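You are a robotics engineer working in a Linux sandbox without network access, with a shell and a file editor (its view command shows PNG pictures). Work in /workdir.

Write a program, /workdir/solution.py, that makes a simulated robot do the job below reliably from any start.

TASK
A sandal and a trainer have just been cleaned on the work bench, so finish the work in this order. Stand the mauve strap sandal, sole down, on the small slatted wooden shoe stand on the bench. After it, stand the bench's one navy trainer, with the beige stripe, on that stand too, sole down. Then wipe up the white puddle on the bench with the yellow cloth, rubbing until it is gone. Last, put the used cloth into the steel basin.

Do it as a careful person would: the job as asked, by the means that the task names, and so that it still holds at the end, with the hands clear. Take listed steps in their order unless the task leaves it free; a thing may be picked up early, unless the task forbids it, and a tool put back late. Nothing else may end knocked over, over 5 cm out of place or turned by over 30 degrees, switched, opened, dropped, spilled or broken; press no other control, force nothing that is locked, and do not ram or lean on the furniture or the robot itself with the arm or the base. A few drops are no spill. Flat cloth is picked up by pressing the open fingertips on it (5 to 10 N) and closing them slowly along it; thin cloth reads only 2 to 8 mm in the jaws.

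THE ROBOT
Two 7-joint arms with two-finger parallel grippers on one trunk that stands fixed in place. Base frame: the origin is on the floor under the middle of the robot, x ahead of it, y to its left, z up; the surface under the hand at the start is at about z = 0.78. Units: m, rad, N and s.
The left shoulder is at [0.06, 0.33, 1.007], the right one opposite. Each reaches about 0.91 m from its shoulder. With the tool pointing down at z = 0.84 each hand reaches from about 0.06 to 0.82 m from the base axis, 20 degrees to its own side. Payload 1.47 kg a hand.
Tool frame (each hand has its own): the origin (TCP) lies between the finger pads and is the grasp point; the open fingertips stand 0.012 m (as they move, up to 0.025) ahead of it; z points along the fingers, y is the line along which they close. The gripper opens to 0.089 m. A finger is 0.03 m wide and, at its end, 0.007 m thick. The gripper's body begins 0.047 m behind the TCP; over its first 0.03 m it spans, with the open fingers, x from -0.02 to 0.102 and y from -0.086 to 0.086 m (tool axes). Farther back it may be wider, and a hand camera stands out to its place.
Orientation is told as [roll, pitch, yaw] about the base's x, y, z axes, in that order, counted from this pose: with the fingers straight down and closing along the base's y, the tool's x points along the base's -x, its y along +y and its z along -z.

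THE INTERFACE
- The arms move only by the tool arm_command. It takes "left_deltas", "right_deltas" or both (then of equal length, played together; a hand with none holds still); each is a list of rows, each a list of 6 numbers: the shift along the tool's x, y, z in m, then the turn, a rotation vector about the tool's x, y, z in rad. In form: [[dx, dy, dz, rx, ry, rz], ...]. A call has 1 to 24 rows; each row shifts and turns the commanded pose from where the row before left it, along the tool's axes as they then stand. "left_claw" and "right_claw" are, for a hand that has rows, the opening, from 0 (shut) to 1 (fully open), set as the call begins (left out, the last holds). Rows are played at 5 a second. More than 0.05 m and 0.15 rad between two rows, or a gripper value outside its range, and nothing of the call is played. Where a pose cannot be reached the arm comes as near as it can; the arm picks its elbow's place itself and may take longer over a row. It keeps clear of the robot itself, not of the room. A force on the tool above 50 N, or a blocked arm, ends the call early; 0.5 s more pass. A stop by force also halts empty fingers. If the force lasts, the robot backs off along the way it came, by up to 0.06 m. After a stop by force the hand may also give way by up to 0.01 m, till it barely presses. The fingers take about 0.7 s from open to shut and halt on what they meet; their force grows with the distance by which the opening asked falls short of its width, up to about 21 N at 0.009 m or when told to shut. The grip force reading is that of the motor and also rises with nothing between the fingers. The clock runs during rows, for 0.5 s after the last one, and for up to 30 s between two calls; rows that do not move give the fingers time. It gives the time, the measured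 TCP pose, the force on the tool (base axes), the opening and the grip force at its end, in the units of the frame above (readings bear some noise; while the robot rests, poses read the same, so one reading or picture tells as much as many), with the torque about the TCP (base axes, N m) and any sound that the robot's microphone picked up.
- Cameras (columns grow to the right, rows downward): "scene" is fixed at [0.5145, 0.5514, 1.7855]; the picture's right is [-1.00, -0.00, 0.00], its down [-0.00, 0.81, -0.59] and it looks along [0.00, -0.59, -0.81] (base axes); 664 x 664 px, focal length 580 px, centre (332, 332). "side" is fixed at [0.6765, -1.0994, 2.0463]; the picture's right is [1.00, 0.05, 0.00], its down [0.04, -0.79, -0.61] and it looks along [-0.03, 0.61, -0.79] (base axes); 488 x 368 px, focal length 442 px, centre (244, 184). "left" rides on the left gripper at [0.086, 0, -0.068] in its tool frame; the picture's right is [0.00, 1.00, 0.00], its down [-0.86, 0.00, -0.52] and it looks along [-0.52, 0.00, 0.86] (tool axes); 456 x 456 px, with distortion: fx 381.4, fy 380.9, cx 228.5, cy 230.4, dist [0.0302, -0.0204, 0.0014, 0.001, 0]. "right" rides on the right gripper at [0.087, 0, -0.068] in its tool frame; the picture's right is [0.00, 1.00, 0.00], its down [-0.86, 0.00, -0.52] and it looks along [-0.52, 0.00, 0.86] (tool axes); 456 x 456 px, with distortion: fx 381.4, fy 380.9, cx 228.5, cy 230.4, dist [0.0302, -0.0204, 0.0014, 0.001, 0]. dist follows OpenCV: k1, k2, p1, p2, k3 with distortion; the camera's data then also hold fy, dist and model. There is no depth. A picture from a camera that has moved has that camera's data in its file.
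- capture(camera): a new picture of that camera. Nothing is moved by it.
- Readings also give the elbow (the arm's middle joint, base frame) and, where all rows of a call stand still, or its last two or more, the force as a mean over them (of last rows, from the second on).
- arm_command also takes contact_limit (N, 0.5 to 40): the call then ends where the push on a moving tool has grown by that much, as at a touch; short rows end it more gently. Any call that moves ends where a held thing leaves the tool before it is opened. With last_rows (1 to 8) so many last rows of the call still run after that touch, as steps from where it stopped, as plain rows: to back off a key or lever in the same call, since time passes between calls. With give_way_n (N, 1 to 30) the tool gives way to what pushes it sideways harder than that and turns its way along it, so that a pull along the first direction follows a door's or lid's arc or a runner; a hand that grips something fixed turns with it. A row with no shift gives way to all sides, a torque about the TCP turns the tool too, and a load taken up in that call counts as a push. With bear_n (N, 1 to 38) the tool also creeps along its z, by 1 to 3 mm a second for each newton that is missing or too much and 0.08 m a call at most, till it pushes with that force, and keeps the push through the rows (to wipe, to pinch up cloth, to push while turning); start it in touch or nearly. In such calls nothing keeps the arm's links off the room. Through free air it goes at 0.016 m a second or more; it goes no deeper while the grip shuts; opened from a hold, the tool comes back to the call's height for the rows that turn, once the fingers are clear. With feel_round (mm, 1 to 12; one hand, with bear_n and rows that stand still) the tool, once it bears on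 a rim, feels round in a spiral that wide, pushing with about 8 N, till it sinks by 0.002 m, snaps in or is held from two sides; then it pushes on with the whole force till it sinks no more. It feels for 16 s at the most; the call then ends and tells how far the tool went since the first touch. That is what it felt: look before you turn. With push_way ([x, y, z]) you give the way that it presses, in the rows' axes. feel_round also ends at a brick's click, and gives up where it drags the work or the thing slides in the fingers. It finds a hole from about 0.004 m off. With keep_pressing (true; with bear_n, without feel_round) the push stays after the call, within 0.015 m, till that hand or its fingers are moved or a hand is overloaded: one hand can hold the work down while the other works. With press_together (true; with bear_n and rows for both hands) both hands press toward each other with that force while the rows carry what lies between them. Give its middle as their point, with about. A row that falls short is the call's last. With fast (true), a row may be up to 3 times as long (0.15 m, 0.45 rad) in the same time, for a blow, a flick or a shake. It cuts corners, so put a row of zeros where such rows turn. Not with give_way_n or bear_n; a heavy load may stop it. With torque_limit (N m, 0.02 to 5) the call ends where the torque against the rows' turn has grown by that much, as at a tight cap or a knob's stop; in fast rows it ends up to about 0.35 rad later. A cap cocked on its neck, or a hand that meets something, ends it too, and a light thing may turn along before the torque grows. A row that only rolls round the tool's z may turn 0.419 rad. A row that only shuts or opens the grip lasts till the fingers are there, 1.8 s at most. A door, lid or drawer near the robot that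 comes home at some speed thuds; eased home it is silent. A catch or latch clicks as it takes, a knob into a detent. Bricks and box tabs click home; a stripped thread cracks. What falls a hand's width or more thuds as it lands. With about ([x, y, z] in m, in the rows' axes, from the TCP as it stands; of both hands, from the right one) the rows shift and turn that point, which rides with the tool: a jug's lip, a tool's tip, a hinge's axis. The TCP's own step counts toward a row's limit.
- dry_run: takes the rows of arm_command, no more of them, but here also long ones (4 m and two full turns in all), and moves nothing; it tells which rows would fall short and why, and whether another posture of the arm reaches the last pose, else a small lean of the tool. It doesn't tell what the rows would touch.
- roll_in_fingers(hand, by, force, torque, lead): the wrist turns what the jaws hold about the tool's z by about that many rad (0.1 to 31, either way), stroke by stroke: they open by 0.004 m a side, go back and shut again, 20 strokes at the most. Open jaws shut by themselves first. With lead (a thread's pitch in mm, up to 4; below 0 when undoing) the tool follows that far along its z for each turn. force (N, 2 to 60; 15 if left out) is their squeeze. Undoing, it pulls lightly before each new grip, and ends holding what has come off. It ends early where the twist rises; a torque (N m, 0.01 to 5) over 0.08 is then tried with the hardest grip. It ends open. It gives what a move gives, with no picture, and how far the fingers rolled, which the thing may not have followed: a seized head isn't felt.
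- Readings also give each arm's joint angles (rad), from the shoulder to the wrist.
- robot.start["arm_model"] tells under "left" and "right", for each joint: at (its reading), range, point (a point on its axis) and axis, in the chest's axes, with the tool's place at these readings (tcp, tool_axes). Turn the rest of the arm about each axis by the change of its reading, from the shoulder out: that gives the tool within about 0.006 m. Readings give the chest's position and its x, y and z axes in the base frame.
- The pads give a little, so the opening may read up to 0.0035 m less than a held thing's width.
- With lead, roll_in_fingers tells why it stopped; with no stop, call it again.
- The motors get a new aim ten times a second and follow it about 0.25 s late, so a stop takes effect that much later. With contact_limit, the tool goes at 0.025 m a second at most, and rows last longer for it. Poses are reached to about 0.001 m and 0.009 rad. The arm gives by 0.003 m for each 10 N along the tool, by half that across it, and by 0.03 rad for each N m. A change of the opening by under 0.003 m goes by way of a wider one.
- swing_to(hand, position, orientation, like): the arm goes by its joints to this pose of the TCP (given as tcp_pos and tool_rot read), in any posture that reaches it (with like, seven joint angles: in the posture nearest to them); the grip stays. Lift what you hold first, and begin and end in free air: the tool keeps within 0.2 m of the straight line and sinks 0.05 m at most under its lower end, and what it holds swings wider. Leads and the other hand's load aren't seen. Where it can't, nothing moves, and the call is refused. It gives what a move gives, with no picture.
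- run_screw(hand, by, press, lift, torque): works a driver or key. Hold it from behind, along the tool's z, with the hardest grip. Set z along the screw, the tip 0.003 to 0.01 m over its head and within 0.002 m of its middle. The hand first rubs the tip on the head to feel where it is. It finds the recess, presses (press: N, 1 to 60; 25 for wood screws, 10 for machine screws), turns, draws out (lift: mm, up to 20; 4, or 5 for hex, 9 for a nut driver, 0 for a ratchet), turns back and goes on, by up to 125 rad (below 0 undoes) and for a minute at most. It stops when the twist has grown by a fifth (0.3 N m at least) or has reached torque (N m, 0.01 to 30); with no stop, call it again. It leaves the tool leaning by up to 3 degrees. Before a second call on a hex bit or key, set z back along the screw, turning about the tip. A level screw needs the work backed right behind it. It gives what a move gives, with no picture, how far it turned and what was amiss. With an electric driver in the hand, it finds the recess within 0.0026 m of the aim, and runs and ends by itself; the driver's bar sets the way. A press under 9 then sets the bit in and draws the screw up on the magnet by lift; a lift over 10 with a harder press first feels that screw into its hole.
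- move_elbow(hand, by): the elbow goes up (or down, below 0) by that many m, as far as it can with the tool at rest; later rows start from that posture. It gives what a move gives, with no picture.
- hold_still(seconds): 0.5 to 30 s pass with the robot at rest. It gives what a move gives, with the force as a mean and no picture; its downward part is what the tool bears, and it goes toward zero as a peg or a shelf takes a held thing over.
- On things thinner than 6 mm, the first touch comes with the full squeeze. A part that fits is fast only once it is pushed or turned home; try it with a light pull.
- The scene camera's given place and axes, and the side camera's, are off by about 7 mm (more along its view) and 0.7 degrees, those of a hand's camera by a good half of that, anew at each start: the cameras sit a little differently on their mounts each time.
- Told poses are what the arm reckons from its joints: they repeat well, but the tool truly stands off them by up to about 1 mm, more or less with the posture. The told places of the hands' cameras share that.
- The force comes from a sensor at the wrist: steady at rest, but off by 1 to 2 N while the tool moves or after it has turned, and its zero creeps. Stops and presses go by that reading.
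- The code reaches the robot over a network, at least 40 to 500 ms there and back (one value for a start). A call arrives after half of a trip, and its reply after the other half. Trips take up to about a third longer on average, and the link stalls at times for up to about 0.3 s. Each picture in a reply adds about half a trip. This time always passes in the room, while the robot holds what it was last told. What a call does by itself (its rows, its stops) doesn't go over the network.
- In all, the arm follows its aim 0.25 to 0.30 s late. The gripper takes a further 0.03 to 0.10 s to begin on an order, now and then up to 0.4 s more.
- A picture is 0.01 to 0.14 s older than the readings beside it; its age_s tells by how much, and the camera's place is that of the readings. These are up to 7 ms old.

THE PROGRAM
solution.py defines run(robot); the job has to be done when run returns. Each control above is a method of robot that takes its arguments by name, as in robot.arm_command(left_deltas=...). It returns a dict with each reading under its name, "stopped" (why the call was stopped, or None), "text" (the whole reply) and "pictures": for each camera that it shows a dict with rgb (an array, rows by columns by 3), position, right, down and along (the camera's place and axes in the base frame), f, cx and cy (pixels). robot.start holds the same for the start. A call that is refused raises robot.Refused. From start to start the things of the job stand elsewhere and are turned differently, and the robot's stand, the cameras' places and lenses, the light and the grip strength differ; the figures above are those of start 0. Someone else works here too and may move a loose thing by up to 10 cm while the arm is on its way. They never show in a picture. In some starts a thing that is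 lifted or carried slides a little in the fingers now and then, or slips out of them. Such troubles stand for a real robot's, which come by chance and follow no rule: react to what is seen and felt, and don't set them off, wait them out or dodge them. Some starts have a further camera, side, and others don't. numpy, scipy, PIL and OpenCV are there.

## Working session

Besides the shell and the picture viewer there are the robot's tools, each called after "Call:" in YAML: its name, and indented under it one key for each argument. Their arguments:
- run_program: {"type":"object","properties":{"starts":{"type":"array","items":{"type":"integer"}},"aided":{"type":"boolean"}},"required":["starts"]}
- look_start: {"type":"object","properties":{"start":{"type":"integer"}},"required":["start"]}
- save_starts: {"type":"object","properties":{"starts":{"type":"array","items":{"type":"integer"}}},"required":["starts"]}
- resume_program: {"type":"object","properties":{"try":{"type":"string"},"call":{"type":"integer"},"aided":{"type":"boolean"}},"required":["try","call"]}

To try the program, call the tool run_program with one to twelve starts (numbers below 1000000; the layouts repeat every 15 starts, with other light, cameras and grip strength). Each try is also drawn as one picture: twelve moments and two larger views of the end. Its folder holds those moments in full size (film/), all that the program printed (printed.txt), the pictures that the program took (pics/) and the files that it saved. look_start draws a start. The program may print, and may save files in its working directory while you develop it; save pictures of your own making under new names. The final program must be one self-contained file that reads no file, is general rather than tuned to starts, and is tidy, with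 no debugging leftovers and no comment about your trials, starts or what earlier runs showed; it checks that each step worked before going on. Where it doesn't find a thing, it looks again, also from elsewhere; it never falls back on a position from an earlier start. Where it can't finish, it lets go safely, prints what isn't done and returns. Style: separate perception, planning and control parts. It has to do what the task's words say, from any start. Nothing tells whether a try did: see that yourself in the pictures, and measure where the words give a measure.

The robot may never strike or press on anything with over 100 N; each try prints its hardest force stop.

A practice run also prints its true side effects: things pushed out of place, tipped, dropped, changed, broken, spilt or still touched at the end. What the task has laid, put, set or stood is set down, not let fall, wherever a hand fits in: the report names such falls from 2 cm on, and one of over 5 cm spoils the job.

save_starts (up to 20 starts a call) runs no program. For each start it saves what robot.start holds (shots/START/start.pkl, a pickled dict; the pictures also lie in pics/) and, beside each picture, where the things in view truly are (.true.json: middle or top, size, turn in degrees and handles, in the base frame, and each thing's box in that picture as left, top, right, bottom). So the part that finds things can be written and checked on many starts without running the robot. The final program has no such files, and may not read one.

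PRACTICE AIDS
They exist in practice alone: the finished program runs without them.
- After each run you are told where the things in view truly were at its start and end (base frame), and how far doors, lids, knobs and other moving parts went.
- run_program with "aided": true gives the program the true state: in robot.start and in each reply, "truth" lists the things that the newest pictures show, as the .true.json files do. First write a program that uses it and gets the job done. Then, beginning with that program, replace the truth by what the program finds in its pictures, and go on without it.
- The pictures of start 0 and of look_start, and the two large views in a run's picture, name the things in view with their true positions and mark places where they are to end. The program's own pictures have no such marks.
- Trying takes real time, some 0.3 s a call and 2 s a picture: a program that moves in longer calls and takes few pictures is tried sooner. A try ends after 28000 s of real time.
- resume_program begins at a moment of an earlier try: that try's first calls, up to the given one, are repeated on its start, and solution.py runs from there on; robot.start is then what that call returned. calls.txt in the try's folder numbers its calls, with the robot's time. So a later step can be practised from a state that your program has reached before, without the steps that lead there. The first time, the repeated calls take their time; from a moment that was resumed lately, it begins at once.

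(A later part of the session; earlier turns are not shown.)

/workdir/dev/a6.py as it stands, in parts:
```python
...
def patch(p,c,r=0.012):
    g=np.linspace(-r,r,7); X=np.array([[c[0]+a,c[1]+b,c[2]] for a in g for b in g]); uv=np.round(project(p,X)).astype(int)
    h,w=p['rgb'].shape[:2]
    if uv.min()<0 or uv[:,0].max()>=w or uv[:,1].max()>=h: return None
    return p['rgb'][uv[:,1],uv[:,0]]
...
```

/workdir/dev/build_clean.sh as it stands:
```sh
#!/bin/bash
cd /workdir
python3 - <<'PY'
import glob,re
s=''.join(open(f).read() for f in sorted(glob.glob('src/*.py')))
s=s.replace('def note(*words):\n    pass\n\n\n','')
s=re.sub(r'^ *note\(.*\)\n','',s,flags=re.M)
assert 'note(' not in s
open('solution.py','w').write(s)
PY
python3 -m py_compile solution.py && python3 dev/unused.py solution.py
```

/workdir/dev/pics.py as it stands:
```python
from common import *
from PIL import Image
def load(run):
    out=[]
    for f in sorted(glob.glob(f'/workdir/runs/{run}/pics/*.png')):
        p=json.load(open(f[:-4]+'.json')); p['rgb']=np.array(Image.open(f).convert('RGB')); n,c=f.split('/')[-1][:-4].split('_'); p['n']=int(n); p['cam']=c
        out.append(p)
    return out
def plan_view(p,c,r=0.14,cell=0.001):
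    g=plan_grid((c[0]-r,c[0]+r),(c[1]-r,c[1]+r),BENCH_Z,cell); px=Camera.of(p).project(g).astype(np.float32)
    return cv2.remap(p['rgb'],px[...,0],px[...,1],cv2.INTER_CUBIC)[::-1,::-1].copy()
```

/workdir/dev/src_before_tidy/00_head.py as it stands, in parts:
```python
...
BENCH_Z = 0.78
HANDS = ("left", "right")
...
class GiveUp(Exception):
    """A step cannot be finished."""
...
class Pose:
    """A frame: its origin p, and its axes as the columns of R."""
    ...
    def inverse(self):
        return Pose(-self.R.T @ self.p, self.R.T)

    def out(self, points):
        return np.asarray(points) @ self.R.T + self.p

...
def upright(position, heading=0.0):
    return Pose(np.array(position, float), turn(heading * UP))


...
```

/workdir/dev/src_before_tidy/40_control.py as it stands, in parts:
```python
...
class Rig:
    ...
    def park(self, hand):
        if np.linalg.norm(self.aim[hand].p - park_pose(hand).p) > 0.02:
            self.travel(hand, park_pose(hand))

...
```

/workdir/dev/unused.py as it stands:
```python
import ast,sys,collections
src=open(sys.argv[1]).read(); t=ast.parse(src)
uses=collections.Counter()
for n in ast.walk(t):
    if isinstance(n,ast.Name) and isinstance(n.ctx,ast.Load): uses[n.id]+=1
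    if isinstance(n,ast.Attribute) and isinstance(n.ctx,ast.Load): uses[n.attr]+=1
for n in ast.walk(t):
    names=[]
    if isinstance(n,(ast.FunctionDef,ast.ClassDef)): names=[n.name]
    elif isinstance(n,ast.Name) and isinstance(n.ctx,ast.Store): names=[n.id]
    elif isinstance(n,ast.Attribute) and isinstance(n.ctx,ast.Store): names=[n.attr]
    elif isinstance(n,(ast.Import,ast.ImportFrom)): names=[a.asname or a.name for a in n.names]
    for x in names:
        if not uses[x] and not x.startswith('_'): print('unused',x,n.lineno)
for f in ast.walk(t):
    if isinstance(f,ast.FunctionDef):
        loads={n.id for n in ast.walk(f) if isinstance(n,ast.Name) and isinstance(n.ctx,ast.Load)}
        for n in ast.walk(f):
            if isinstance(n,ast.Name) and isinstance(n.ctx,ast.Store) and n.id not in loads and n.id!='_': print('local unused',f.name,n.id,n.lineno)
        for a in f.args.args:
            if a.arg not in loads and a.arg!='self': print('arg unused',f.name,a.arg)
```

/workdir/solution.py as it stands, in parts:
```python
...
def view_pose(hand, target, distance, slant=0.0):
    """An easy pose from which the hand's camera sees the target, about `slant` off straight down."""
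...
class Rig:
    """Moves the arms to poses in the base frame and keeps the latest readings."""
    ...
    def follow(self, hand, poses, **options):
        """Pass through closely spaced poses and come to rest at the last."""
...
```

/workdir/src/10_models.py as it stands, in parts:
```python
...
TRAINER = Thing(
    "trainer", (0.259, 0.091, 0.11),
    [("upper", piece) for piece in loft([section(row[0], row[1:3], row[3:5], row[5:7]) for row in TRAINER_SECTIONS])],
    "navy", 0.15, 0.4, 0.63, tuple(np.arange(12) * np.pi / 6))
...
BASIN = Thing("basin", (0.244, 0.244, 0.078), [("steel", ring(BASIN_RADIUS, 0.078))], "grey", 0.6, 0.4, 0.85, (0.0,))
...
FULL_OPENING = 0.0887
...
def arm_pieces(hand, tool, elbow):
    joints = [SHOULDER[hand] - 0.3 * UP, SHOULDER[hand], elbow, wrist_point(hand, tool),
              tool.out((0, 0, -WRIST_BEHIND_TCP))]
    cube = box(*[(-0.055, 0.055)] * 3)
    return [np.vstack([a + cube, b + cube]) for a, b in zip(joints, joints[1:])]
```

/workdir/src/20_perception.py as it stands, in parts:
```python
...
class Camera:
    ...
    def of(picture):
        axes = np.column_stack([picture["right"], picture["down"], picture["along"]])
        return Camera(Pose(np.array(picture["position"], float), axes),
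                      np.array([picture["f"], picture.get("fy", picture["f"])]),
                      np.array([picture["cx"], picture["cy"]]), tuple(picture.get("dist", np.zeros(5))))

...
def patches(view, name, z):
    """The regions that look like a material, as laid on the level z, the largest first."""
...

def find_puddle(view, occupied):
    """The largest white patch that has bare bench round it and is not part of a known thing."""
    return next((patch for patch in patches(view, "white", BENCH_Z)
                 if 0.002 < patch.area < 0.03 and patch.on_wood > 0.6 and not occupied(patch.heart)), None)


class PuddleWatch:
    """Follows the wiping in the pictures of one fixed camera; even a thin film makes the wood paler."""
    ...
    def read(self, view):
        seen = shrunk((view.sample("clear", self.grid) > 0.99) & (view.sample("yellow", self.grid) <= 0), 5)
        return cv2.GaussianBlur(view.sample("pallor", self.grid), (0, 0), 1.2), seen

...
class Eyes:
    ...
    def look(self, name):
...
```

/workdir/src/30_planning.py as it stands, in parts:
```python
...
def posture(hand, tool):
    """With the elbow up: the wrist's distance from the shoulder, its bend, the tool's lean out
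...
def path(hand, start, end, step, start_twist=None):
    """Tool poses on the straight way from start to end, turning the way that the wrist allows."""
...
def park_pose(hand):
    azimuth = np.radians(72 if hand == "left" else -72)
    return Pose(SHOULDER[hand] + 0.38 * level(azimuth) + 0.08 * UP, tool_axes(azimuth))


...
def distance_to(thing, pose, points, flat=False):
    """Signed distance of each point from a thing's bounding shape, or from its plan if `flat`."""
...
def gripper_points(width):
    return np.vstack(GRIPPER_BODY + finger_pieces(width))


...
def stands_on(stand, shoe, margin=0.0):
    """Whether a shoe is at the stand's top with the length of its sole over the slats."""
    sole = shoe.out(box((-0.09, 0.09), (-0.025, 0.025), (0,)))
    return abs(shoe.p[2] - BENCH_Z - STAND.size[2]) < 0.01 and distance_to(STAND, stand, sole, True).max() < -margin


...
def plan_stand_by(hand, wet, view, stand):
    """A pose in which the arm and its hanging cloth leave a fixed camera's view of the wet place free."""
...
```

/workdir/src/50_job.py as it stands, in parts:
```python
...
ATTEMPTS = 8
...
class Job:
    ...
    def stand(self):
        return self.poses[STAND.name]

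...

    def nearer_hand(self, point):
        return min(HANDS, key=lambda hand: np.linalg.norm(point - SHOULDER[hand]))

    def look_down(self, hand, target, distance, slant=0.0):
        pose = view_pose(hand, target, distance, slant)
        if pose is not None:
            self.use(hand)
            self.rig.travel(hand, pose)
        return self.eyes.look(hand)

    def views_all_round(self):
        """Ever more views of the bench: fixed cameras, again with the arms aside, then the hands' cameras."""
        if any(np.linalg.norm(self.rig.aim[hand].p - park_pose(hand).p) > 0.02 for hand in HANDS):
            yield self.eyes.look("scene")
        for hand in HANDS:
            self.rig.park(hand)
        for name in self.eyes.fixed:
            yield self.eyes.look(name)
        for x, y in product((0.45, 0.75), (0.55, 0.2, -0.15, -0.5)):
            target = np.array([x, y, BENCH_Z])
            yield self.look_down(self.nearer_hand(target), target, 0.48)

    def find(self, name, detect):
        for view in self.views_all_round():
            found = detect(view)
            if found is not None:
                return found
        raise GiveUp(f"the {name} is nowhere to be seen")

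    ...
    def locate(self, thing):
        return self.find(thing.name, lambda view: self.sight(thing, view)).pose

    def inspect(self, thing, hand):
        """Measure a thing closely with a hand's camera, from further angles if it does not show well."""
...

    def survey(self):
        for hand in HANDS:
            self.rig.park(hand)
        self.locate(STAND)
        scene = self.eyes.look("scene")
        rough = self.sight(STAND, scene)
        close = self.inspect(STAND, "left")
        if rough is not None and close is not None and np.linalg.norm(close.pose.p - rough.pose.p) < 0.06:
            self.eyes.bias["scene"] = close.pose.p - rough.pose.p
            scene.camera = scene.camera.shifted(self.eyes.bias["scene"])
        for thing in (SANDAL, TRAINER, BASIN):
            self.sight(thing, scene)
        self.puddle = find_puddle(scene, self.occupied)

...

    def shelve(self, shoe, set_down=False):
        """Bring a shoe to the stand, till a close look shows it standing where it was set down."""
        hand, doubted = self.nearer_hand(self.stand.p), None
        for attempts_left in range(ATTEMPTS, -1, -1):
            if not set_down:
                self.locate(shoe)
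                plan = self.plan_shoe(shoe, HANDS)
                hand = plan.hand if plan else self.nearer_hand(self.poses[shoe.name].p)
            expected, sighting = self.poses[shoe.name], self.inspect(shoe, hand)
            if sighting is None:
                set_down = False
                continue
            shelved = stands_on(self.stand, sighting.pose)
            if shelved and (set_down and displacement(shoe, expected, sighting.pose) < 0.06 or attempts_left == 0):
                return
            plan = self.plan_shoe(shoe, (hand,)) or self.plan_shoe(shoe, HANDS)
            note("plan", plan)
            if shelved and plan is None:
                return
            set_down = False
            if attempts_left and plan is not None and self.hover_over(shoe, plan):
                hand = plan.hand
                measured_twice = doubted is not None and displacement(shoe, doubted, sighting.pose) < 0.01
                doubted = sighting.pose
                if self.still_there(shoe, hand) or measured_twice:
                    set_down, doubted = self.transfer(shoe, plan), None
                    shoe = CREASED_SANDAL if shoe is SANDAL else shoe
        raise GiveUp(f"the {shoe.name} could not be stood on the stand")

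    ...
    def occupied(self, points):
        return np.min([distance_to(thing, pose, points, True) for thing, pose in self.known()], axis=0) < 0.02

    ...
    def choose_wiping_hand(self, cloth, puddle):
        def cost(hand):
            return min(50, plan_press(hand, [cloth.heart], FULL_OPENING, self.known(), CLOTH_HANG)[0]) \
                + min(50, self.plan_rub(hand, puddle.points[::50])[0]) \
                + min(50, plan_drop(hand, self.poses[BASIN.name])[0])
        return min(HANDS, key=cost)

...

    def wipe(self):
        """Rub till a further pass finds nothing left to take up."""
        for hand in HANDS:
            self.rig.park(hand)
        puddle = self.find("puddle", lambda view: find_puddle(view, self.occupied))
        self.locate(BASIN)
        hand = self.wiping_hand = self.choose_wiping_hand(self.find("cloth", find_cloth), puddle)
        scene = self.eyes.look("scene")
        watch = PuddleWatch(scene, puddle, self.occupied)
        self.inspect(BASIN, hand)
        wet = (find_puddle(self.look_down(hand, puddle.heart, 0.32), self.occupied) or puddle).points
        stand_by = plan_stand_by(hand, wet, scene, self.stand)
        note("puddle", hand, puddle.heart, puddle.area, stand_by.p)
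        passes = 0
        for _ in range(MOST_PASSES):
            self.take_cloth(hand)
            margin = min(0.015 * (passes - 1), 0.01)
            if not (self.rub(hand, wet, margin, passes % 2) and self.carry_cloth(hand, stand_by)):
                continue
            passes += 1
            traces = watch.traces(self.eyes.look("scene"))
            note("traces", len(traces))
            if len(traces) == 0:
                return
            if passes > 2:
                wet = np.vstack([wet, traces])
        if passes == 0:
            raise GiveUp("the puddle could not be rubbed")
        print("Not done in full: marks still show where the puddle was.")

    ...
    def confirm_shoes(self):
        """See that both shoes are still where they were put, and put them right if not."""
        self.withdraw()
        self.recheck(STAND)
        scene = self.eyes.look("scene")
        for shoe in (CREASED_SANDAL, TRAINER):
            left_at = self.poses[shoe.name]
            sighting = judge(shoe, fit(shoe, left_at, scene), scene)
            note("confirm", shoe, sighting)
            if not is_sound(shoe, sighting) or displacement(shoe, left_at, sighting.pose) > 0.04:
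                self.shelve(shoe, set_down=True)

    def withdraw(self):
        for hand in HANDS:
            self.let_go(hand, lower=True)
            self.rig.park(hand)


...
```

View /workdir/view/m.png

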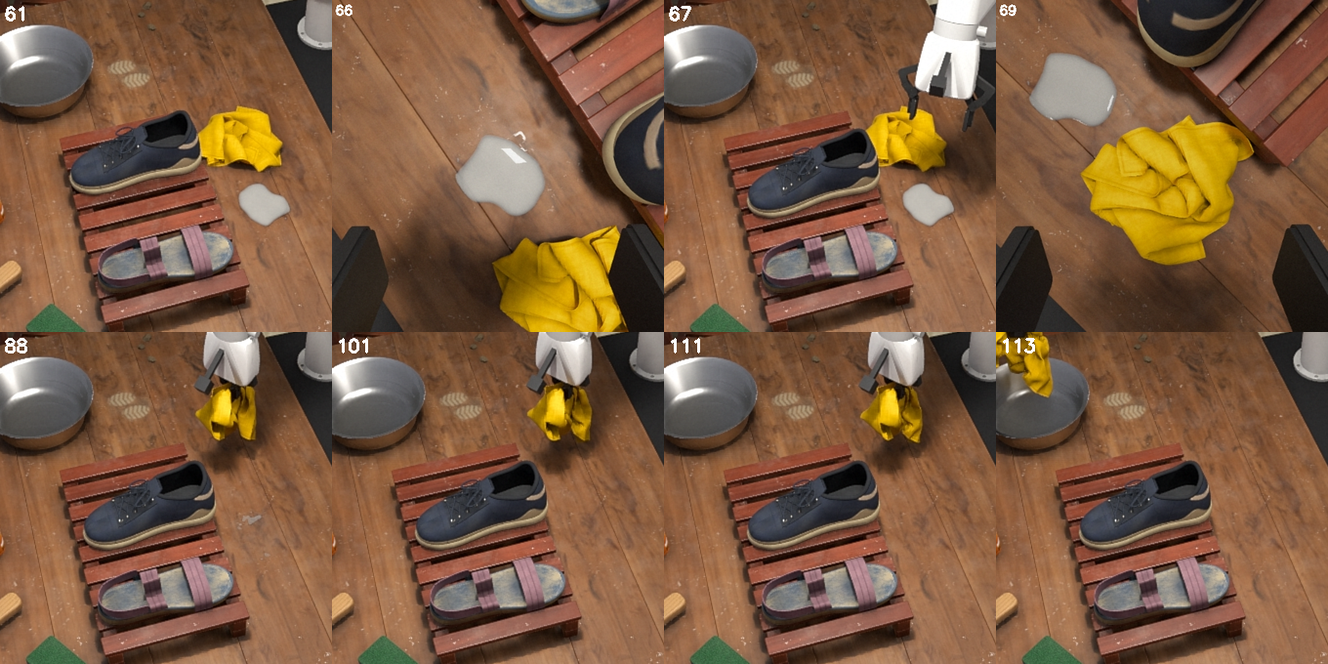

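```bash
cd /workdir && python3 - <<'EOF'
import sys; sys.path.insert(0,'dev')
from pics import *
P={p['n']:p for p in load('014_start313') if p['n']>0}
def tool(p):
    c=Camera.of(p).pose
    m=Pose(np.array([0.087,0,-0.068]),np.column_stack([[0,1,0],[-0.855,0,-0.518],[-0.518,0,0.855]]))
    T=c@m.inverse(); return Pose(T.p,Rotation.from_matrix(T.R).as_matrix())
tr=upright((0.606,0.0,0.846),0)
for a,b in ((park_pose('right'),tool(P[63])),(tool(P[63]),tool(P[66]))):
    way=[a]+path('right',a,b,0.02)
    d=min(distance_to(TRAINER,tr,np.vstack([T.out(gripper_points(FULL_OPENING))]+arm_pieces('right',T,posture('right',T)[4]))).min() for T in way)
    print(np.round(a.p,3),np.round(b.p,3),'least gap to trainer',round(d,3))
EOF
python3 - <<'EOF'
def sub(f,a,b):
    s=open(f).read(); assert s.count(a)==1,(f,a,s.count(a)); open(f,'w').write(s.replace(a,b))
Pe,J='/workdir/src/20_perception.py','/workdir/src/50_job.py'
sub(Pe,'''def find_puddle(view, occupied):
    """The largest white patch that has bare bench round it and is not part of a known thing."""
    return next((patch for patch in patches(view, "white", BENCH_Z)
                 if 0.002 < patch.area < 0.03 and patch.on_wood > 0.6 and not occupied(patch.heart)), None)
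''','''def find_puddle(view, ruled_out):
    """Of the white patches that are not ruled out by their place, a sizeable one with the most bare bench round it."""
    possible = [patch for patch in patches(view, "white", BENCH_Z)
                if 0.002 < patch.area < 0.03 and patch.on_wood > 0.6 and not ruled_out(patch.heart)]
    return max(possible, key=lambda patch: patch.on_wood ** 2 * min(patch.area, 0.006), default=None)
''')
sub(J,'''    def wipe(self):
        """Rub till a further pass finds nothing left to take up."""
        for hand in HANDS:
            self.rig.park(hand)
        puddle = self.find("puddle", lambda view: find_puddle(view, self.occupied))
        self.locate(BASIN)
        hand = self.wiping_hand = self.choose_wiping_hand(self.find("cloth", find_cloth), puddle)
        scene = self.eyes.look("scene")
        watch = PuddleWatch(scene, puddle, self.occupied)
        self.inspect(BASIN, hand)
        wet = (find_puddle(self.look_down(hand, puddle.heart, 0.32), self.occupied) or puddle).points
        stand_by = plan_stand_by(hand, wet, scene, self.stand)
''','''    def inspect_puddle(self, hand, spot):
        """The puddle at this spot as a hand's camera shows it, or None."""
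        for slant in (0.0, 0.4, -0.35):
            view = self.look_down(hand, spot, 0.32, slant)
            puddle = find_puddle(view, lambda point: np.linalg.norm(point - spot) > 0.06)
            if puddle is not None:
                return puddle
        return None

    def prepare_wiping(self):
        """The hand to wipe with, and the puddle from afar and from close by.
        A white patch that is not there from close by is passed over."""
        passed_over = []

        def ruled_out(point):
            return self.occupied(point) or any(np.linalg.norm(point - spot) < 0.06 for spot in passed_over)

        for _ in range(ATTEMPTS):
            puddle = self.find("puddle", lambda view: find_puddle(view, ruled_out))
            hand = self.choose_wiping_hand(self.find("cloth", find_cloth), puddle)
            self.inspect(BASIN, hand)
            close = self.inspect_puddle(hand, puddle.heart)
            if close is not None:
                return hand, puddle, close
            passed_over.append(puddle.heart)
            self.withdraw()
        raise GiveUp("the puddle is nowhere to be seen")

    def wipe(self):
        """Rub till a further pass finds nothing left to take up."""
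        self.locate_with_arms_aside(BASIN)
        scene = self.eyes.look("scene")
        hand, puddle, close = self.prepare_wiping()
        self.wiping_hand, wet = hand, close.points
        watch = PuddleWatch(scene, puddle, self.occupied)
        stand_by = plan_stand_by(hand, wet, scene, self.stand)
''')
sub(J,'''        self.locate_with_arms_aside(BASIN)
''','''        self.withdraw()
        self.locate(BASIN)
        self.withdraw()
''')
sub(J,'''        """See that both shoes are still where they were put, and put them right if not."""
''','''        """See that both shoes still stand on the stand, and put them back if not."""
''')
sub(J,'''                self.shelve(shoe, set_down=True)
''','''                sighting = self.inspect(shoe, self.nearer_hand(left_at.p))
                if sighting is None or not stands_on(self.stand, sighting.pose):
                    self.shelve(shoe)
''')
sub(J,'''    def shelve(self, shoe, set_down=False):
''','''    def shelve(self, shoe):
''')
sub(J,'''        hand, doubted = self.nearer_hand(self.stand.p), None
''','''        hand, set_down, doubted = None, False, None
''')
# one helper for parking both arms
sub(J,'''        self.withdraw()
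        self.locate(BASIN)
        self.withdraw()
        scene = self.eyes.look("scene")
''','''        self.arms_aside()
        scene = self.eyes.look("scene")
        self.locate(BASIN)
''')
sub(J,'''            passed_over.append(puddle.heart)
            self.withdraw()
''','''            passed_over.append(puddle.heart)
            self.arms_aside()
''')
sub(J,'''            yield self.eyes.look("scene")
        for hand in HANDS:
            self.rig.park(hand)
''','''            yield self.eyes.look("scene")
        self.arms_aside()
''')
sub(J,'''    def survey(self):
        for hand in HANDS:
            self.rig.park(hand)
''','''    def survey(self):
        self.arms_aside()
''')
sub(J,'''    def nearer_hand(self, point):
''','''    def arms_aside(self):
        for hand in HANDS:
            self.rig.park(hand)

    def nearer_hand(self, point):
''')
EOF
awk 'length>120 {print FILENAME": "FNR": "length}' src/*.py; dev/build_clean.sh
cat > dev/t15.py <<'EOF'
from pics import *
R=pickle.load(open('/workdir/dev/cands.pkl','rb'))
sc=lambda r:r[5]**2*min(r[4],0.006)/0.006
for tag in ('sur','pre','side'):
    worst=[]
    for s in {r[2] for r in R}:
        T=[sc(r) for r in R if r[0]==tag and r[2]==s and r[1]]; F=[sc(r) for r in R if r[0]==tag and r[2]==s and r[1] is not None and not r[1] and r[5]>0.6]
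        if T: worst.append((round(max(F,default=0)/min(T),2),s))
    print(tag,sorted(worst)[-6:])
EOF
python3 dev/t15.py
```

```text
[ 0.177 -0.691  1.087] [ 0.714 -0.288  1.04 ] least gap to trainer 0.199
[ 0.714 -0.288  1.04 ] [0.361 0.121 1.01 ] least gap to trainer 0.043
unused run 1478
sur [(0.42, 313), (0.43, 314), (0.53, 127), (0.57, 7), (0.58, 414), (0.92, 131)]
pre [(0.35, 24), (0.39, 411), (0.41, 313), (0.42, 144), (0.43, 314), (0.58, 414)]
side [(0.71, 309), (0.74, 300), (0.75, 104), (0.75, 411), (0.79, 24), (0.81, 121)]
```

```bash
cd /workdir && cp solution.py dev/clean_v3.py && cat >> solution.py <<'EOF'


def run(robot):
    rig = Rig(robot)
    start = rig.aim["right"]
    end = view_pose("right", np.array([0.385, 0.135, BENCH_Z]), 0.32)
    way = path("right", start, end, 0.045)
    for k in range(0, len(way), 2):
        rig.follow("right", way[k:k + 2])
        out = robot.capture(camera="scene")
        shoe = [t for t in out["truth"] if t["name"] == "navy trainer"]
        tips = rig.tool("right").out(gripper_points(FULL_OPENING))
        print(rig.reading["time"], rig.reading["right_tcp_pos"], rig.reading["right_contact_force"], "lowest", round(tips[:, 2].min(), 3),
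              shoe and (shoe[0]["centre"], shoe[0]["yaw"]))
EOF
```

```text
(no output)
```

Call:
resume_program:
  try: "014_start313"
  call: 48
  aided: true

```text
start 313: the program ran to its end; ended at 110 s after 12 calls; force stops 0; side effects: none; picture: runs/015_start313/film.png
truly, at the start (base frame, m): mauve sandal middle [0.453, 0.509, 0.798], turned 153.0 degrees; slatted shoe stand top [0.607, 0.125, 0.846], turned -90.0 degrees; navy trainer middle [0.35, 0.31, 0.836], turned -90.0 degrees; yellow cloth middle [0.375, -0.025, 0.796], its own corners [[0.295, -0.01, 0.781], [0.369, -0.079, 0.78], [0.472, -0.062, 0.815], [0.349, 0.023, 0.802]], 21% lying open; steel basin middle [0.748, -0.303, 0.819], turned 93.0 degrees; slatted shoe stand middle [0.607, 0.125, 0.813], turned -90.0 degrees; sandal toe strap middle [0.428, 0.46, 0.814], its own corners [[0.478, 0.452, 0.786], [0.393, 0.496, 0.786], [0.378, 0.467, 0.786], [0.463, 0.424, 0.786]], 73% lying open; sandal instep strap middle [0.469, 0.525, 0.843], its own corners [[0.505, 0.523, 0.804], [0.437, 0.558, 0.804], [0.423, 0.532, 0.804], [0.491, 0.497, 0.804]], 52% lying open
truly, at the end (base frame, m): mauve sandal middle [0.606, 0.26, 0.864], turned 90.0 degrees; slatted shoe stand top [0.607, 0.125, 0.846], turned -90.0 degrees; navy trainer middle [0.592, 0.086, 0.902], turned -88.0 degrees; yellow cloth middle [0.375, -0.025, 0.796], its own corners [[0.295, -0.01, 0.781], [0.369, -0.079, 0.78], [0.472, -0.062, 0.815], [0.349, 0.023, 0.802]], 21% lying open; steel basin middle [0.748, -0.303, 0.819], turned 93.0 degrees; sandal toe strap middle [0.551, 0.259, 0.88], its own corners [[0.568, 0.211, 0.852], [0.567, 0.307, 0.852], [0.535, 0.306, 0.852], [0.536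, 0.211, 0.852]], 70% lying open; slatted shoe stand middle [0.607, 0.125, 0.813], turned -90.0 degrees; sandal instep strap middle [0.629, 0.258, 0.886], its own corners [[0.643, 0.22, 0.87], [0.643, 0.296, 0.87], [0.613, 0.296, 0.87], [0.613, 0.219, 0.87]], 48% lying open; sandal heel strap middle [0.69, 0.26, 0.884], its own corners [[0.647, 0.22, 0.873], [0.647, 0.296, 0.873], [0.647, 0.296, 0.895], [0.647, 0.22, 0.895]], 23% lying open
truly, parts that move: small spray bottle trigger turns from 0 (shut) to 20 (open) degrees: -0 at the start, -0 to -0 on the way, -0 at the end; left bench drawer slides from 0 (shut) to 320 (open) mm: 0 at the start, 0 to 0 on the way, 0 at the end; light switch rocker turns from -7 (shut) to 7 (open) degrees: 7 at the start, 7 to 7 on the way, 7 at the end
102.5 [0.6565, -0.2224, 1.0364] [0.6, -0.1, -0.3] lowest 1.018 ([0.606, 0.03, 0.902], -90.0)
103.9 [0.5978, -0.1564, 1.0312] [-0.4, -0.3, -0.4] lowest 1.013 ([0.606, 0.03, 0.902], -90.0)
105.4 [0.5394, -0.0903, 1.0259] [-0.4, -0.2, -0.7] lowest 1.008 ([0.606, 0.03, 0.902], -90.0)
106.8 [0.4818, -0.0245, 1.0206] [0.2, 0.0, -0.3] lowest 1.002 ([0.592, 0.086, 0.902], -88.0)
108.3 [0.4233, 0.0418, 1.0158] [0.3, -0.4, -0.1] lowest 0.997 ([0.592, 0.086, 0.902], -88.0)
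109.7 [0.3651, 0.1082, 1.0104] [-0.2, -0.3, -0.5] lowest 0.992 ([0.592, 0.086, 0.902], -88.0)
```

```bash
cd /workdir && dev/build_clean.sh && cmp solution.py dev/clean_v3.py && diff dev/clean_v2.py solution.py
```

```text
unused run 1478
519,522c519,523
< def find_puddle(view, occupied):
<     """The largest white patch that has bare bench round it and is not part of a known thing."""
<     return next((patch for patch in patches(view, "white", BENCH_Z)
<                  if 0.002 < patch.area < 0.03 and patch.on_wood > 0.6 and not occupied(patch.heart)), None)
---
> def find_puddle(view, ruled_out):
>     """Of the white patches that are not ruled out by their place, a sizeable one with the most bare bench round it."""
>     possible = [patch for patch in patches(view, "white", BENCH_Z)
>                 if 0.002 < patch.area < 0.03 and patch.on_wood > 0.6 and not ruled_out(patch.heart)]
>     return max(possible, key=lambda patch: patch.on_wood ** 2 * min(patch.area, 0.006), default=None)
1121a1123,1126
>     def arms_aside(self):
>         for hand in HANDS:
>             self.rig.park(hand)
> 
1136,1137c1141
<         for hand in HANDS:
<             self.rig.park(hand)
---
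>         self.arms_aside()
1172,1173c1176
<         for hand in HANDS:
<             self.rig.park(hand)
---
>         self.arms_aside()
1274c1277
<     def shelve(self, shoe, set_down=False):
---
>     def shelve(self, shoe):
1276c1279
<         hand, doubted = self.nearer_hand(self.stand.p), None
---
>         hand, set_down, doubted = None, False, None
1368a1372,1399
>     def inspect_puddle(self, hand, spot):
>         """The puddle at this spot as a hand's camera shows it, or None."""
>         for slant in (0.0, 0.4, -0.35):
>             view = self.look_down(hand, spot, 0.32, slant)
>             puddle = find_puddle(view, lambda point: np.linalg.norm(point - spot) > 0.06)
>             if puddle is not None:
>                 return puddle
>         return None
> 
>     def prepare_wiping(self):
>         """The hand to wipe with, and the puddle from afar and from close by.
>         A white patch that is not there from close by is passed over."""
>         passed_over = []
> 
>         def ruled_out(point):
>             return self.occupied(point) or any(np.linalg.norm(point - spot) < 0.06 for spot in passed_over)
> 
>         for _ in range(ATTEMPTS):
>             puddle = self.find("puddle", lambda view: find_puddle(view, ruled_out))
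>             hand = self.choose_wiping_hand(self.find("cloth", find_cloth), puddle)
>             self.inspect(BASIN, hand)
>             close = self.inspect_puddle(hand, puddle.heart)
>             if close is not None:
>                 return hand, puddle, close
>             passed_over.append(puddle.heart)
>             self.arms_aside()
>         raise GiveUp("the puddle is nowhere to be seen")
> 
1371,1375c1402
<         for hand in HANDS:
<             self.rig.park(hand)
<         puddle = self.find("puddle", lambda view: find_puddle(view, self.occupied))
<         self.locate(BASIN)
<         hand = self.wiping_hand = self.choose_wiping_hand(self.find("cloth", find_cloth), puddle)
---
>         self.arms_aside()
1376a1404,1406
>         self.locate(BASIN)
>         hand, puddle, close = self.prepare_wiping()
>         self.wiping_hand, wet = hand, close.points
1378,1379d1407
<         self.inspect(BASIN, hand)
<         wet = (find_puddle(self.look_down(hand, puddle.heart, 0.32), self.occupied) or puddle).points
1432c1460
<         """See that both shoes are still where they were put, and put them right if not."""
---
>         """See that both shoes still stand on the stand, and put them back if not."""
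1440c1468,1470
<                 self.shelve(shoe, set_down=True)
---
>                 sighting = self.inspect(shoe, self.nearer_hand(left_at.p))
>                 if sighting is None or not stands_on(self.stand, sighting.pose):
>                     self.shelve(shoe)
```

Call:
run_program:
  starts: [411,313,510,511,513,516,517,518,520,522,523,524]
  aided: false

```text
start 411: the program ran to its end; ended at 273 s after 97 calls; force stops 0; side effects: none; picture: runs/016_start411/film.png
truly, at the start (base frame, m): mauve sandal middle [0.467, 0.627, 0.798], turned -153.0 degrees; slatted shoe stand top [0.607, 0.225, 0.846], turned -90.0 degrees; navy trainer middle [0.35, 0.41, 0.836], turned -90.0 degrees; yellow cloth middle [0.375, 0.075, 0.796], its own corners [[0.295, 0.09, 0.781], [0.369, 0.021, 0.78], [0.472, 0.038, 0.815], [0.349, 0.123, 0.802]], 21% lying open; steel basin middle [0.793, -0.17, 0.819], turned 92.0 degrees; slatted shoe stand middle [0.607, 0.225, 0.813], turned -90.0 degrees; crumb of dried mud middle [0.465, -0.32, 0.786], turned -50.0 degrees; crumb of dried mud middle [0.478, -0.369, 0.785], turned -10.0 degrees
truly, at the end (base frame, m): mauve sandal middle [0.603, 0.127, 0.864], turned 91.0 degrees; slatted shoe stand top [0.607, 0.225, 0.846], turned -90.0 degrees; navy trainer middle [0.605, 0.357, 0.902], turned -91.0 degrees; yellow cloth middle [0.799, -0.161, 0.807], its own corners [[0.872, -0.117, 0.801], [0.796, -0.173, 0.784], [0.741, -0.167, 0.785], [0.844, -0.207, 0.808]], 12% lying open; steel basin middle [0.793, -0.17, 0.819], turned 92.0 degrees
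truly, parts that move: small spray bottle trigger turns from 0 (shut) to 20 (open) degrees: -0 at the start, -0 to -0 on the way, -0 at the end; light switch rocker turns from -7 (shut) to 7 (open) degrees: 7 at the start, 7 to 7 on the way, 7 at the end

start 313: the program ran to its end; ended at 234 s after 98 calls; force stops 0; side effects: none; picture: runs/016_start313/film.png
truly, at the start (base frame, m): mauve sandal middle [0.453, 0.509, 0.798], turned 153.0 degrees; slatted shoe stand top [0.607, 0.125, 0.846], turned -90.0 degrees; navy trainer middle [0.35, 0.31, 0.836], turned -90.0 degrees; yellow cloth middle [0.375, -0.025, 0.796], its own corners [[0.295, -0.01, 0.781], [0.369, -0.079, 0.78], [0.472, -0.062, 0.815], [0.349, 0.023, 0.802]], 21% lying open; steel basin middle [0.748, -0.303, 0.819], turned 93.0 degrees; slatted shoe stand middle [0.607, 0.125, 0.813], turned -90.0 degrees; sandal toe strap middle [0.428, 0.46, 0.814], its own corners [[0.478, 0.452, 0.786], [0.393, 0.496, 0.786], [0.378, 0.467, 0.786], [0.463, 0.424, 0.786]], 73% lying open; sandal instep strap middle [0.469, 0.525, 0.843], its own corners [[0.505, 0.523, 0.804], [0.437, 0.558, 0.804], [0.423, 0.532, 0.804], [0.491, 0.497, 0.804]], 52% lying open
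truly, at the end (base frame, m): mauve sandal middle [0.607, 0.259, 0.864], turned 86.0 degrees; slatted shoe stand top [0.607, 0.125, 0.846], turned -90.0 degrees; navy trainer middle [0.608, 0.031, 0.902], turned -90.0 degrees; yellow cloth middle [0.753, -0.301, 0.806], its own corners [[0.835, -0.285, 0.792], [0.754, -0.315, 0.791], [0.683, -0.292, 0.785], [0.797, -0.319, 0.795]], 11% lying open; steel basin middle [0.748, -0.303, 0.819], turned 93.0 degrees
truly, parts that move: small spray bottle trigger turns from 0 (shut) to 20 (open) degrees: -0 at the start, -0 to -0 on the way, -0 at the end; left bench drawer slides from 0 (shut) to 320 (open) mm: 0 at the start, 0 to 0 on the way, 0 at the end; light switch rocker turns from -7 (shut) to 7 (open) degrees: 7 at the start, 7 to 7 on the way, 7 at the end

start 510: the program ran to its end; ended at 268 s after 103 calls; force stops 0; side effects: none; picture: runs/016_start510/film.png
truly, at the start (base frame, m): mauve sandal middle [0.595, 0.291, 0.798], turned 78.0 degrees; slatted shoe stand top [0.657, -0.025, 0.846], turned -90.0 degrees; navy trainer middle [0.4, 0.16, 0.836], turned -90.0 degrees; yellow cloth middle [0.425, -0.175, 0.796], its own corners [[0.345, -0.16, 0.781], [0.419, -0.229, 0.78], [0.522, -0.212, 0.815], [0.399, -0.127, 0.802]], 21% lying open; steel basin middle [0.74, -0.509, 0.819], turned -119.0 degrees; sandal toe strap middle [0.541, 0.302, 0.814], its own corners [[0.547, 0.252, 0.786], [0.567, 0.346, 0.786], [0.535, 0.352, 0.786], [0.516, 0.259, 0.786]], 70% lying open; sandal instep strap middle [0.615, 0.279, 0.843], its own corners [[0.623, 0.244, 0.804], [0.638, 0.319, 0.804], [0.609, 0.326, 0.804], [0.593, 0.251, 0.804]], 51% lying open; slatted shoe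 stand middle [0.657, -0.025, 0.813], turned -90.0 degrees
truly, at the end (base frame, m): mauve sandal middle [0.658, 0.109, 0.864], turned 92.0 degrees; slatted shoe stand top [0.657, -0.025, 0.846], turned -90.0 degrees; navy trainer middle [0.654, -0.148, 0.902], turned -90.0 degrees; yellow cloth middle [0.75, -0.501, 0.807], its own corners [[0.836, -0.531, 0.812], [0.749, -0.525, 0.784], [0.649, -0.492, 0.794], [0.775, -0.556, 0.815]], 11% lying open; steel basin middle [0.74, -0.509, 0.819], turned -119.0 degrees; crumb of dried mud middle [0.506, -0.647, 0.787], turned 30.0 degrees
truly, parts that move: small spray bottle trigger turns from 0 (shut) to 20 (open) degrees: -0 at the start, -0 to -0 on the way, -0 at the end; light switch rocker turns from -7 (shut) to 7 (open) degrees: 7 at the start, 7 to 7 on the way, 7 at the end

start 511: the program ran to its end; ended at 227 s after 102 calls; force stops 0; side effects: none; picture: runs/016_start511/film.png
truly, at the start (base frame, m): mauve sandal middle [0.461, 0.556, 0.798], turned 81.0 degrees; slatted shoe stand top [0.607, 0.225, 0.846], turned -90.0 degrees; navy trainer middle [0.35, 0.41, 0.836], turned -90.0 degrees; yellow cloth middle [0.375, 0.075, 0.796], its own corners [[0.295, 0.09, 0.781], [0.369, 0.021, 0.78], [0.472, 0.038, 0.815], [0.349, 0.123, 0.802]], 21% lying open; steel basin middle [0.761, -0.252, 0.819], turned -153.0 degrees; sandal instep strap middle [0.481, 0.545, 0.843], its own corners [[0.491, 0.511, 0.804], [0.503, 0.586, 0.804], [0.473, 0.591, 0.804], [0.461, 0.516, 0.804]], 51% lying open; sandal toe strap middle [0.407, 0.565, 0.814], its own corners [[0.415, 0.515, 0.786], [0.43, 0.609, 0.786], [0.399, 0.614, 0.786], [0.383, 0.52, 0.786]], 71% lying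 open; sandal heel strap middle [0.543, 0.54, 0.818], its own corners [[0.495, 0.51, 0.807], [0.507, 0.586, 0.807], [0.507, 0.586, 0.829], [0.495, 0.51, 0.829]], 24% lying open; slatted shoe stand middle [0.607, 0.225, 0.813], turned -90.0 degrees
truly, at the end (base frame, m): mauve sandal middle [0.609, 0.359, 0.864], turned 92.0 degrees; slatted shoe stand top [0.607, 0.225, 0.846], turned -90.0 degrees; navy trainer middle [0.6, 0.129, 0.902], turned -91.0 degrees; yellow cloth middle [0.612, 0.048, 0.87], its own corners [[0.699, 0.105, 0.895], [0.624, 0.085, 0.879], [0.573, 0.04, 0.847], [0.652, 0.044, 0.846]], 12% lying open; steel basin middle [0.761, -0.252, 0.819], turned -153.0 degrees
truly, parts that move: small spray bottle trigger turns from 0 (shut) to 20 (open) degrees: -0 at the start, -0 to -0 on the way, -0 at the end

start 513: the program ran to its end; ended at 259 s after 101 calls; force stops 0; side effects: none; picture: runs/016_start513/film.png
truly, at the start (base frame, m): mauve sandal middle [0.561, 0.224, 0.798], turned 91.0 degrees; slatted shoe stand top [0.657, -0.125, 0.846], turned -90.0 degrees; navy trainer middle [0.4, 0.06, 0.836], turned -90.0 degrees; yellow cloth middle [0.425, -0.275, 0.796], its own corners [[0.345, -0.26, 0.781], [0.419, -0.329, 0.78], [0.522, -0.312, 0.815], [0.399, -0.227, 0.802]], 21% lying open; steel basin middle [0.514, -0.505, 0.819], turned -1.0 degrees; sandal toe strap middle [0.506, 0.223, 0.814], its own corners [[0.523, 0.176, 0.786], [0.521, 0.271, 0.786], [0.489, 0.27, 0.786], [0.491, 0.175, 0.786]], 70% lying open; sandal instep strap middle [0.583, 0.217, 0.843], its own corners [[0.598, 0.185, 0.804], [0.597, 0.262, 0.804], [0.567, 0.261, 0.804], [0.568, 0.184, 0.804]], 53%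 lying open; sandal heel strap middle [0.644, 0.223, 0.818], its own corners [[0.602, 0.185, 0.807], [0.601, 0.262, 0.807], [0.601, 0.262, 0.829], [0.602, 0.185, 0.829]], 23% lying open; slatted shoe stand middle [0.657, -0.125, 0.813], turned -90.0 degrees
truly, at the end (base frame, m): mauve sandal middle [0.662, 0.005, 0.864], turned 91.0 degrees; slatted shoe stand top [0.657, -0.125, 0.846], turned -90.0 degrees; navy trainer middle [0.653, -0.254, 0.902], turned -88.0 degrees; yellow cloth middle [0.521, -0.505, 0.803], its own corners [[0.567, -0.581, 0.794], [0.547, -0.503, 0.794], [0.448, -0.48, 0.784], [0.541, -0.56, 0.805]], 14% lying open; steel basin middle [0.514, -0.505, 0.819], turned -1.0 degrees; crumb of dried mud middle [0.506, -0.747, 0.787], turned 30.0 degrees
truly, parts that move: small spray bottle trigger turns from 0 (shut) to 20 (open) degrees: -0 at the start, -0 to -0 on the way, -0 at the end

start 516: the program ran to its end; ended at 231 s after 99 calls; force stops 0; side effects: none; picture: runs/016_start516/film.png
truly, at the start (base frame, m): mauve sandal middle [0.467, 0.627, 0.798], turned -153.0 degrees; slatted shoe stand top [0.607, 0.225, 0.846], turned -90.0 degrees; navy trainer middle [0.35, 0.41, 0.836], turned -90.0 degrees; yellow cloth middle [0.375, 0.075, 0.796], its own corners [[0.295, 0.09, 0.781], [0.369, 0.021, 0.78], [0.472, 0.038, 0.815], [0.349, 0.123, 0.802]], 21% lying open; steel basin middle [0.793, -0.17, 0.819], turned 92.0 degrees; slatted shoe stand middle [0.607, 0.225, 0.813], turned -90.0 degrees
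truly, at the end (base frame, m): mauve sandal middle [0.602, 0.099, 0.864], turned 92.0 degrees; slatted shoe stand top [0.607, 0.225, 0.846], turned -90.0 degrees; navy trainer middle [0.609, 0.36, 0.902], turned -90.0 degrees; yellow cloth middle [0.798, -0.162, 0.806], its own corners [[0.862, -0.13, 0.788], [0.817, -0.177, 0.784], [0.765, -0.137, 0.785], [0.855, -0.185, 0.807]], 12% lying open; steel basin middle [0.793, -0.17, 0.819], turned 92.0 degrees
truly, parts that move: small spray bottle trigger turns from 0 (shut) to 20 (open) degrees: -0 at the start, -0 to -0 on the way, -0 at the end; light switch rocker turns from -7 (shut) to 7 (open) degrees: 7 at the start, 7 to 7 on the way, 7 at the end

start 517: the program ran to its end; ended at 66 s after 39 calls; force stops 0; side effects: none; picture: runs/016_start517/film.png
truly, at the start (base frame, m): mauve sandal middle [0.616, 0.183, 0.798], turned -99.0 degrees; slatted shoe stand top [0.707, -0.175, 0.846], turned -90.0 degrees; navy trainer middle [0.45, 0.01, 0.836], turned -90.0 degrees; yellow cloth middle [0.475, -0.325, 0.796], its own corners [[0.395, -0.31, 0.781], [0.469, -0.379, 0.78], [0.572, -0.362, 0.815], [0.449, -0.277, 0.802]], 21% lying open; steel basin middle [0.828, -0.595, 0.819], turned -131.0 degrees; sandal heel strap middle [0.534, 0.199, 0.818], its own corners [[0.582, 0.229, 0.807], [0.571, 0.153, 0.807], [0.571, 0.153, 0.829], [0.582, 0.229, 0.829]], 23% lying open; sandal instep strap middle [0.596, 0.195, 0.843], its own corners [[0.586, 0.229, 0.804], [0.574, 0.153, 0.804], [0.604, 0.148, 0.804], [0.616, 0.224, 0.804]], 52% lying open
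truly, at the end (base frame, m): mauve sandal middle [0.616, 0.183, 0.798], turned -99.0 degrees; slatted shoe stand top [0.707, -0.175, 0.846], turned -90.0 degrees; navy trainer middle [0.45, 0.01, 0.836], turned -90.0 degrees; yellow cloth middle [0.475, -0.325, 0.796], its own corners [[0.395, -0.31, 0.781], [0.469, -0.379, 0.78], [0.572, -0.362, 0.815], [0.449, -0.277, 0.802]], 21% lying open; steel basin middle [0.828, -0.595, 0.819], turned -131.0 degrees
Stopped because the sandal could not be stood on the stand. Not done: stand the sandal on the stand; stand the trainer on the stand; wipe up the puddle; put the cloth in the basin; see that the shoes still stand there.

start 518: the program ran to its end; ended at 221 s after 98 calls; force stops 0; side effects: none; picture: runs/016_start518/film.png
truly, at the start (base frame, m): mauve sandal middle [0.75, 0.442, 0.798], turned 52.0 degrees; slatted shoe stand top [0.857, 0.075, 0.846], turned -90.0 degrees; navy trainer middle [0.6, 0.26, 0.836], turned -90.0 degrees; yellow cloth middle [0.625, -0.075, 0.796], its own corners [[0.545, -0.061, 0.781], [0.619, -0.129, 0.78], [0.722, -0.112, 0.815], [0.599, -0.027, 0.802]], 21% lying open; steel basin middle [0.8, -0.27, 0.819], turned -90.0 degrees
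truly, at the end (base frame, m): mauve sandal middle [0.85, 0.049, 0.864], turned 96.0 degrees; slatted shoe stand top [0.857, 0.075, 0.846], turned -90.0 degrees; navy trainer middle [0.856, 0.228, 0.902], turned -91.0 degrees; yellow cloth middle [0.805, -0.265, 0.807], its own corners [[0.878, -0.211, 0.804], [0.814, -0.264, 0.784], [0.764, -0.239, 0.784], [0.858, -0.312, 0.824]], 12% lying open; steel basin middle [0.8, -0.27, 0.819], turned -90.0 degrees
truly, parts that move: small spray bottle trigger turns from 0 (shut) to 20 (open) degrees: -0 at the start, -0 to -0 on the way, -0 at the end; right bench drawer slides from 0 (shut) to 320 (open) mm: 0 at the start, 0 to 0 on the way, 0 at the end

start 520: the program ran to its end; ended at 237 s after 101 calls; force stops 0; side effects: none; picture: runs/016_start520/film.png
truly, at the start (base frame, m): mauve sandal middle [0.52, 0.435, 0.798], turned -76.0 degrees; slatted shoe stand top [0.657, -0.025, 0.846], turned -90.0 degrees; navy trainer middle [0.4, 0.16, 0.836], turned -90.0 degrees; yellow cloth middle [0.425, -0.175, 0.796], its own corners [[0.345, -0.16, 0.781], [0.419, -0.229, 0.78], [0.522, -0.212, 0.815], [0.399, -0.127, 0.802]], 21% lying open; steel basin middle [0.753, -0.496, 0.819], turned 124.0 degrees; sandal heel strap middle [0.438, 0.418, 0.818], its own corners [[0.471, 0.464, 0.807], [0.489, 0.39, 0.807], [0.489, 0.39, 0.829], [0.471, 0.464, 0.829]], 24% lying open; sandal instep strap middle [0.497, 0.437, 0.843], its own corners [[0.475, 0.465, 0.804], [0.493, 0.391, 0.804], [0.522, 0.398, 0.804], [0.504, 0.472, 0.804]], 51% lying open
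truly, at the end (base frame, m): mauve sandal middle [0.656, 0.106, 0.864], turned -89.0 degrees; slatted shoe stand top [0.657, -0.025, 0.846], turned -90.0 degrees; navy trainer middle [0.674, -0.118, 0.902], turned -90.0 degrees; yellow cloth middle [0.76, -0.49, 0.805], its own corners [[0.852, -0.498, 0.81], [0.804, -0.529, 0.784], [0.674, -0.481, 0.784], [0.784, -0.546, 0.815]], 13% lying open; steel basin middle [0.753, -0.496, 0.819], turned 124.0 degrees; crumb of dried mud middle [0.506, -0.647, 0.787], turned 30.0 degrees
truly, parts that move: light switch rocker turns from -7 (shut) to 7 (open) degrees: 7 at the start, 7 to 7 on the way, 7 at the end

start 522: the program ran to its end; ended at 241 s after 107 calls; force stops 0; side effects: none; picture: runs/016_start522/film.png
truly, at the start (base frame, m): mauve sandal middle [0.644, 0.631, 0.798], turned 180.0 degrees; slatted shoe stand top [0.607, 0.225, 0.846], turned -90.0 degrees; navy trainer middle [0.35, 0.41, 0.836], turned -90.0 degrees; yellow cloth middle [0.375, 0.075, 0.796], its own corners [[0.295, 0.09, 0.781], [0.369, 0.021, 0.78], [0.472, 0.038, 0.815], [0.349, 0.123, 0.802]], 21% lying open; steel basin middle [0.693, -0.255, 0.819], turned 54.0 degrees; slatted shoe stand middle [0.607, 0.225, 0.813], turned -90.0 degrees
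truly, at the end (base frame, m): mauve sandal middle [0.622, 0.123, 0.864], turned 86.0 degrees; slatted shoe stand top [0.607, 0.225, 0.846], turned -90.0 degrees; navy trainer middle [0.604, 0.365, 0.902], turned -90.0 degrees; yellow cloth middle [0.698, -0.244, 0.804], its own corners [[0.764, -0.2, 0.796], [0.679, -0.271, 0.784], [0.649, -0.229, 0.784], [0.737, -0.283, 0.81]], 13% lying open; steel basin middle [0.693, -0.255, 0.819], turned 54.0 degrees
truly, parts that move: small spray bottle trigger turns from 0 (shut) to 20 (open) degrees: -0 at the start, -0 to -0 on the way, -0 at the end; light switch rocker turns from -7 (shut) to 7 (open) degrees: 7 at the start, 7 to 7 on the way, 7 at the end

start 523: the program ran to its end; ended at 335 s after 134 calls; force stops 0; side effects: none; picture: runs/016_start523/film.png
truly, at the start (base frame, m): mauve sandal middle [0.453, 0.509, 0.798], turned 153.0 degrees; slatted shoe stand top [0.607, 0.125, 0.846], turned -90.0 degrees; navy trainer middle [0.35, 0.31, 0.836], turned -90.0 degrees; yellow cloth middle [0.375, -0.025, 0.796], its own corners [[0.295, -0.01, 0.781], [0.369, -0.079, 0.78], [0.472, -0.062, 0.815], [0.349, 0.023, 0.802]], 21% lying open; steel basin middle [0.748, -0.303, 0.819], turned 93.0 degrees; slatted shoe stand middle [0.607, 0.125, 0.813], turned -90.0 degrees; sandal toe strap middle [0.428, 0.46, 0.814], its own corners [[0.478, 0.452, 0.786], [0.393, 0.496, 0.786], [0.378, 0.467, 0.786], [0.463, 0.424, 0.786]], 73% lying open
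truly, at the end (base frame, m): mauve sandal middle [0.608, 0.256, 0.864], turned 90.0 degrees; slatted shoe stand top [0.607, 0.125, 0.846], turned -90.0 degrees; navy trainer middle [0.604, -0.003, 0.902], turned -89.0 degrees; yellow cloth middle [0.754, -0.304, 0.806], its own corners [[0.841, -0.273, 0.814], [0.766, -0.309, 0.784], [0.683, -0.33, 0.785], [0.802, -0.348, 0.816]], 12% lying open; steel basin middle [0.748, -0.303, 0.819], turned 93.0 degrees

start 524: the program ran to its end; ended at 222 s after 91 calls; force stops 0; side effects: none; picture: runs/016_start524/film.png
truly, at the start (base frame, m): mauve sandal middle [0.629, 0.378, 0.798], turned -74.0 degrees; slatted shoe stand top [0.707, -0.075, 0.846], turned -90.0 degrees; navy trainer middle [0.45, 0.11, 0.836], turned -90.0 degrees; yellow cloth middle [0.475, -0.225, 0.796], its own corners [[0.395, -0.21, 0.781], [0.469, -0.279, 0.78], [0.572, -0.262, 0.815], [0.449, -0.177, 0.802]], 21% lying open; steel basin middle [0.783, -0.598, 0.819], turned 139.0 degrees
truly, at the end (base frame, m): mauve sandal middle [0.708, 0.057, 0.864], turned -91.0 degrees; slatted shoe stand top [0.707, -0.075, 0.846], turned -90.0 degrees; navy trainer middle [0.706, -0.197, 0.902], turned -91.0 degrees; yellow cloth middle [0.793, -0.594, 0.806], its own corners [[0.877, -0.622, 0.801], [0.807, -0.626, 0.786], [0.729, -0.568, 0.785], [0.812, -0.67, 0.81]], 12% lying open; steel basin middle [0.783, -0.598, 0.819], turned 139.0 degrees
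truly, parts that move: light switch rocker turns from -7 (shut) to 7 (open) degrees: 7 at the start, 7 to 7 on the way, 7 at the end
```

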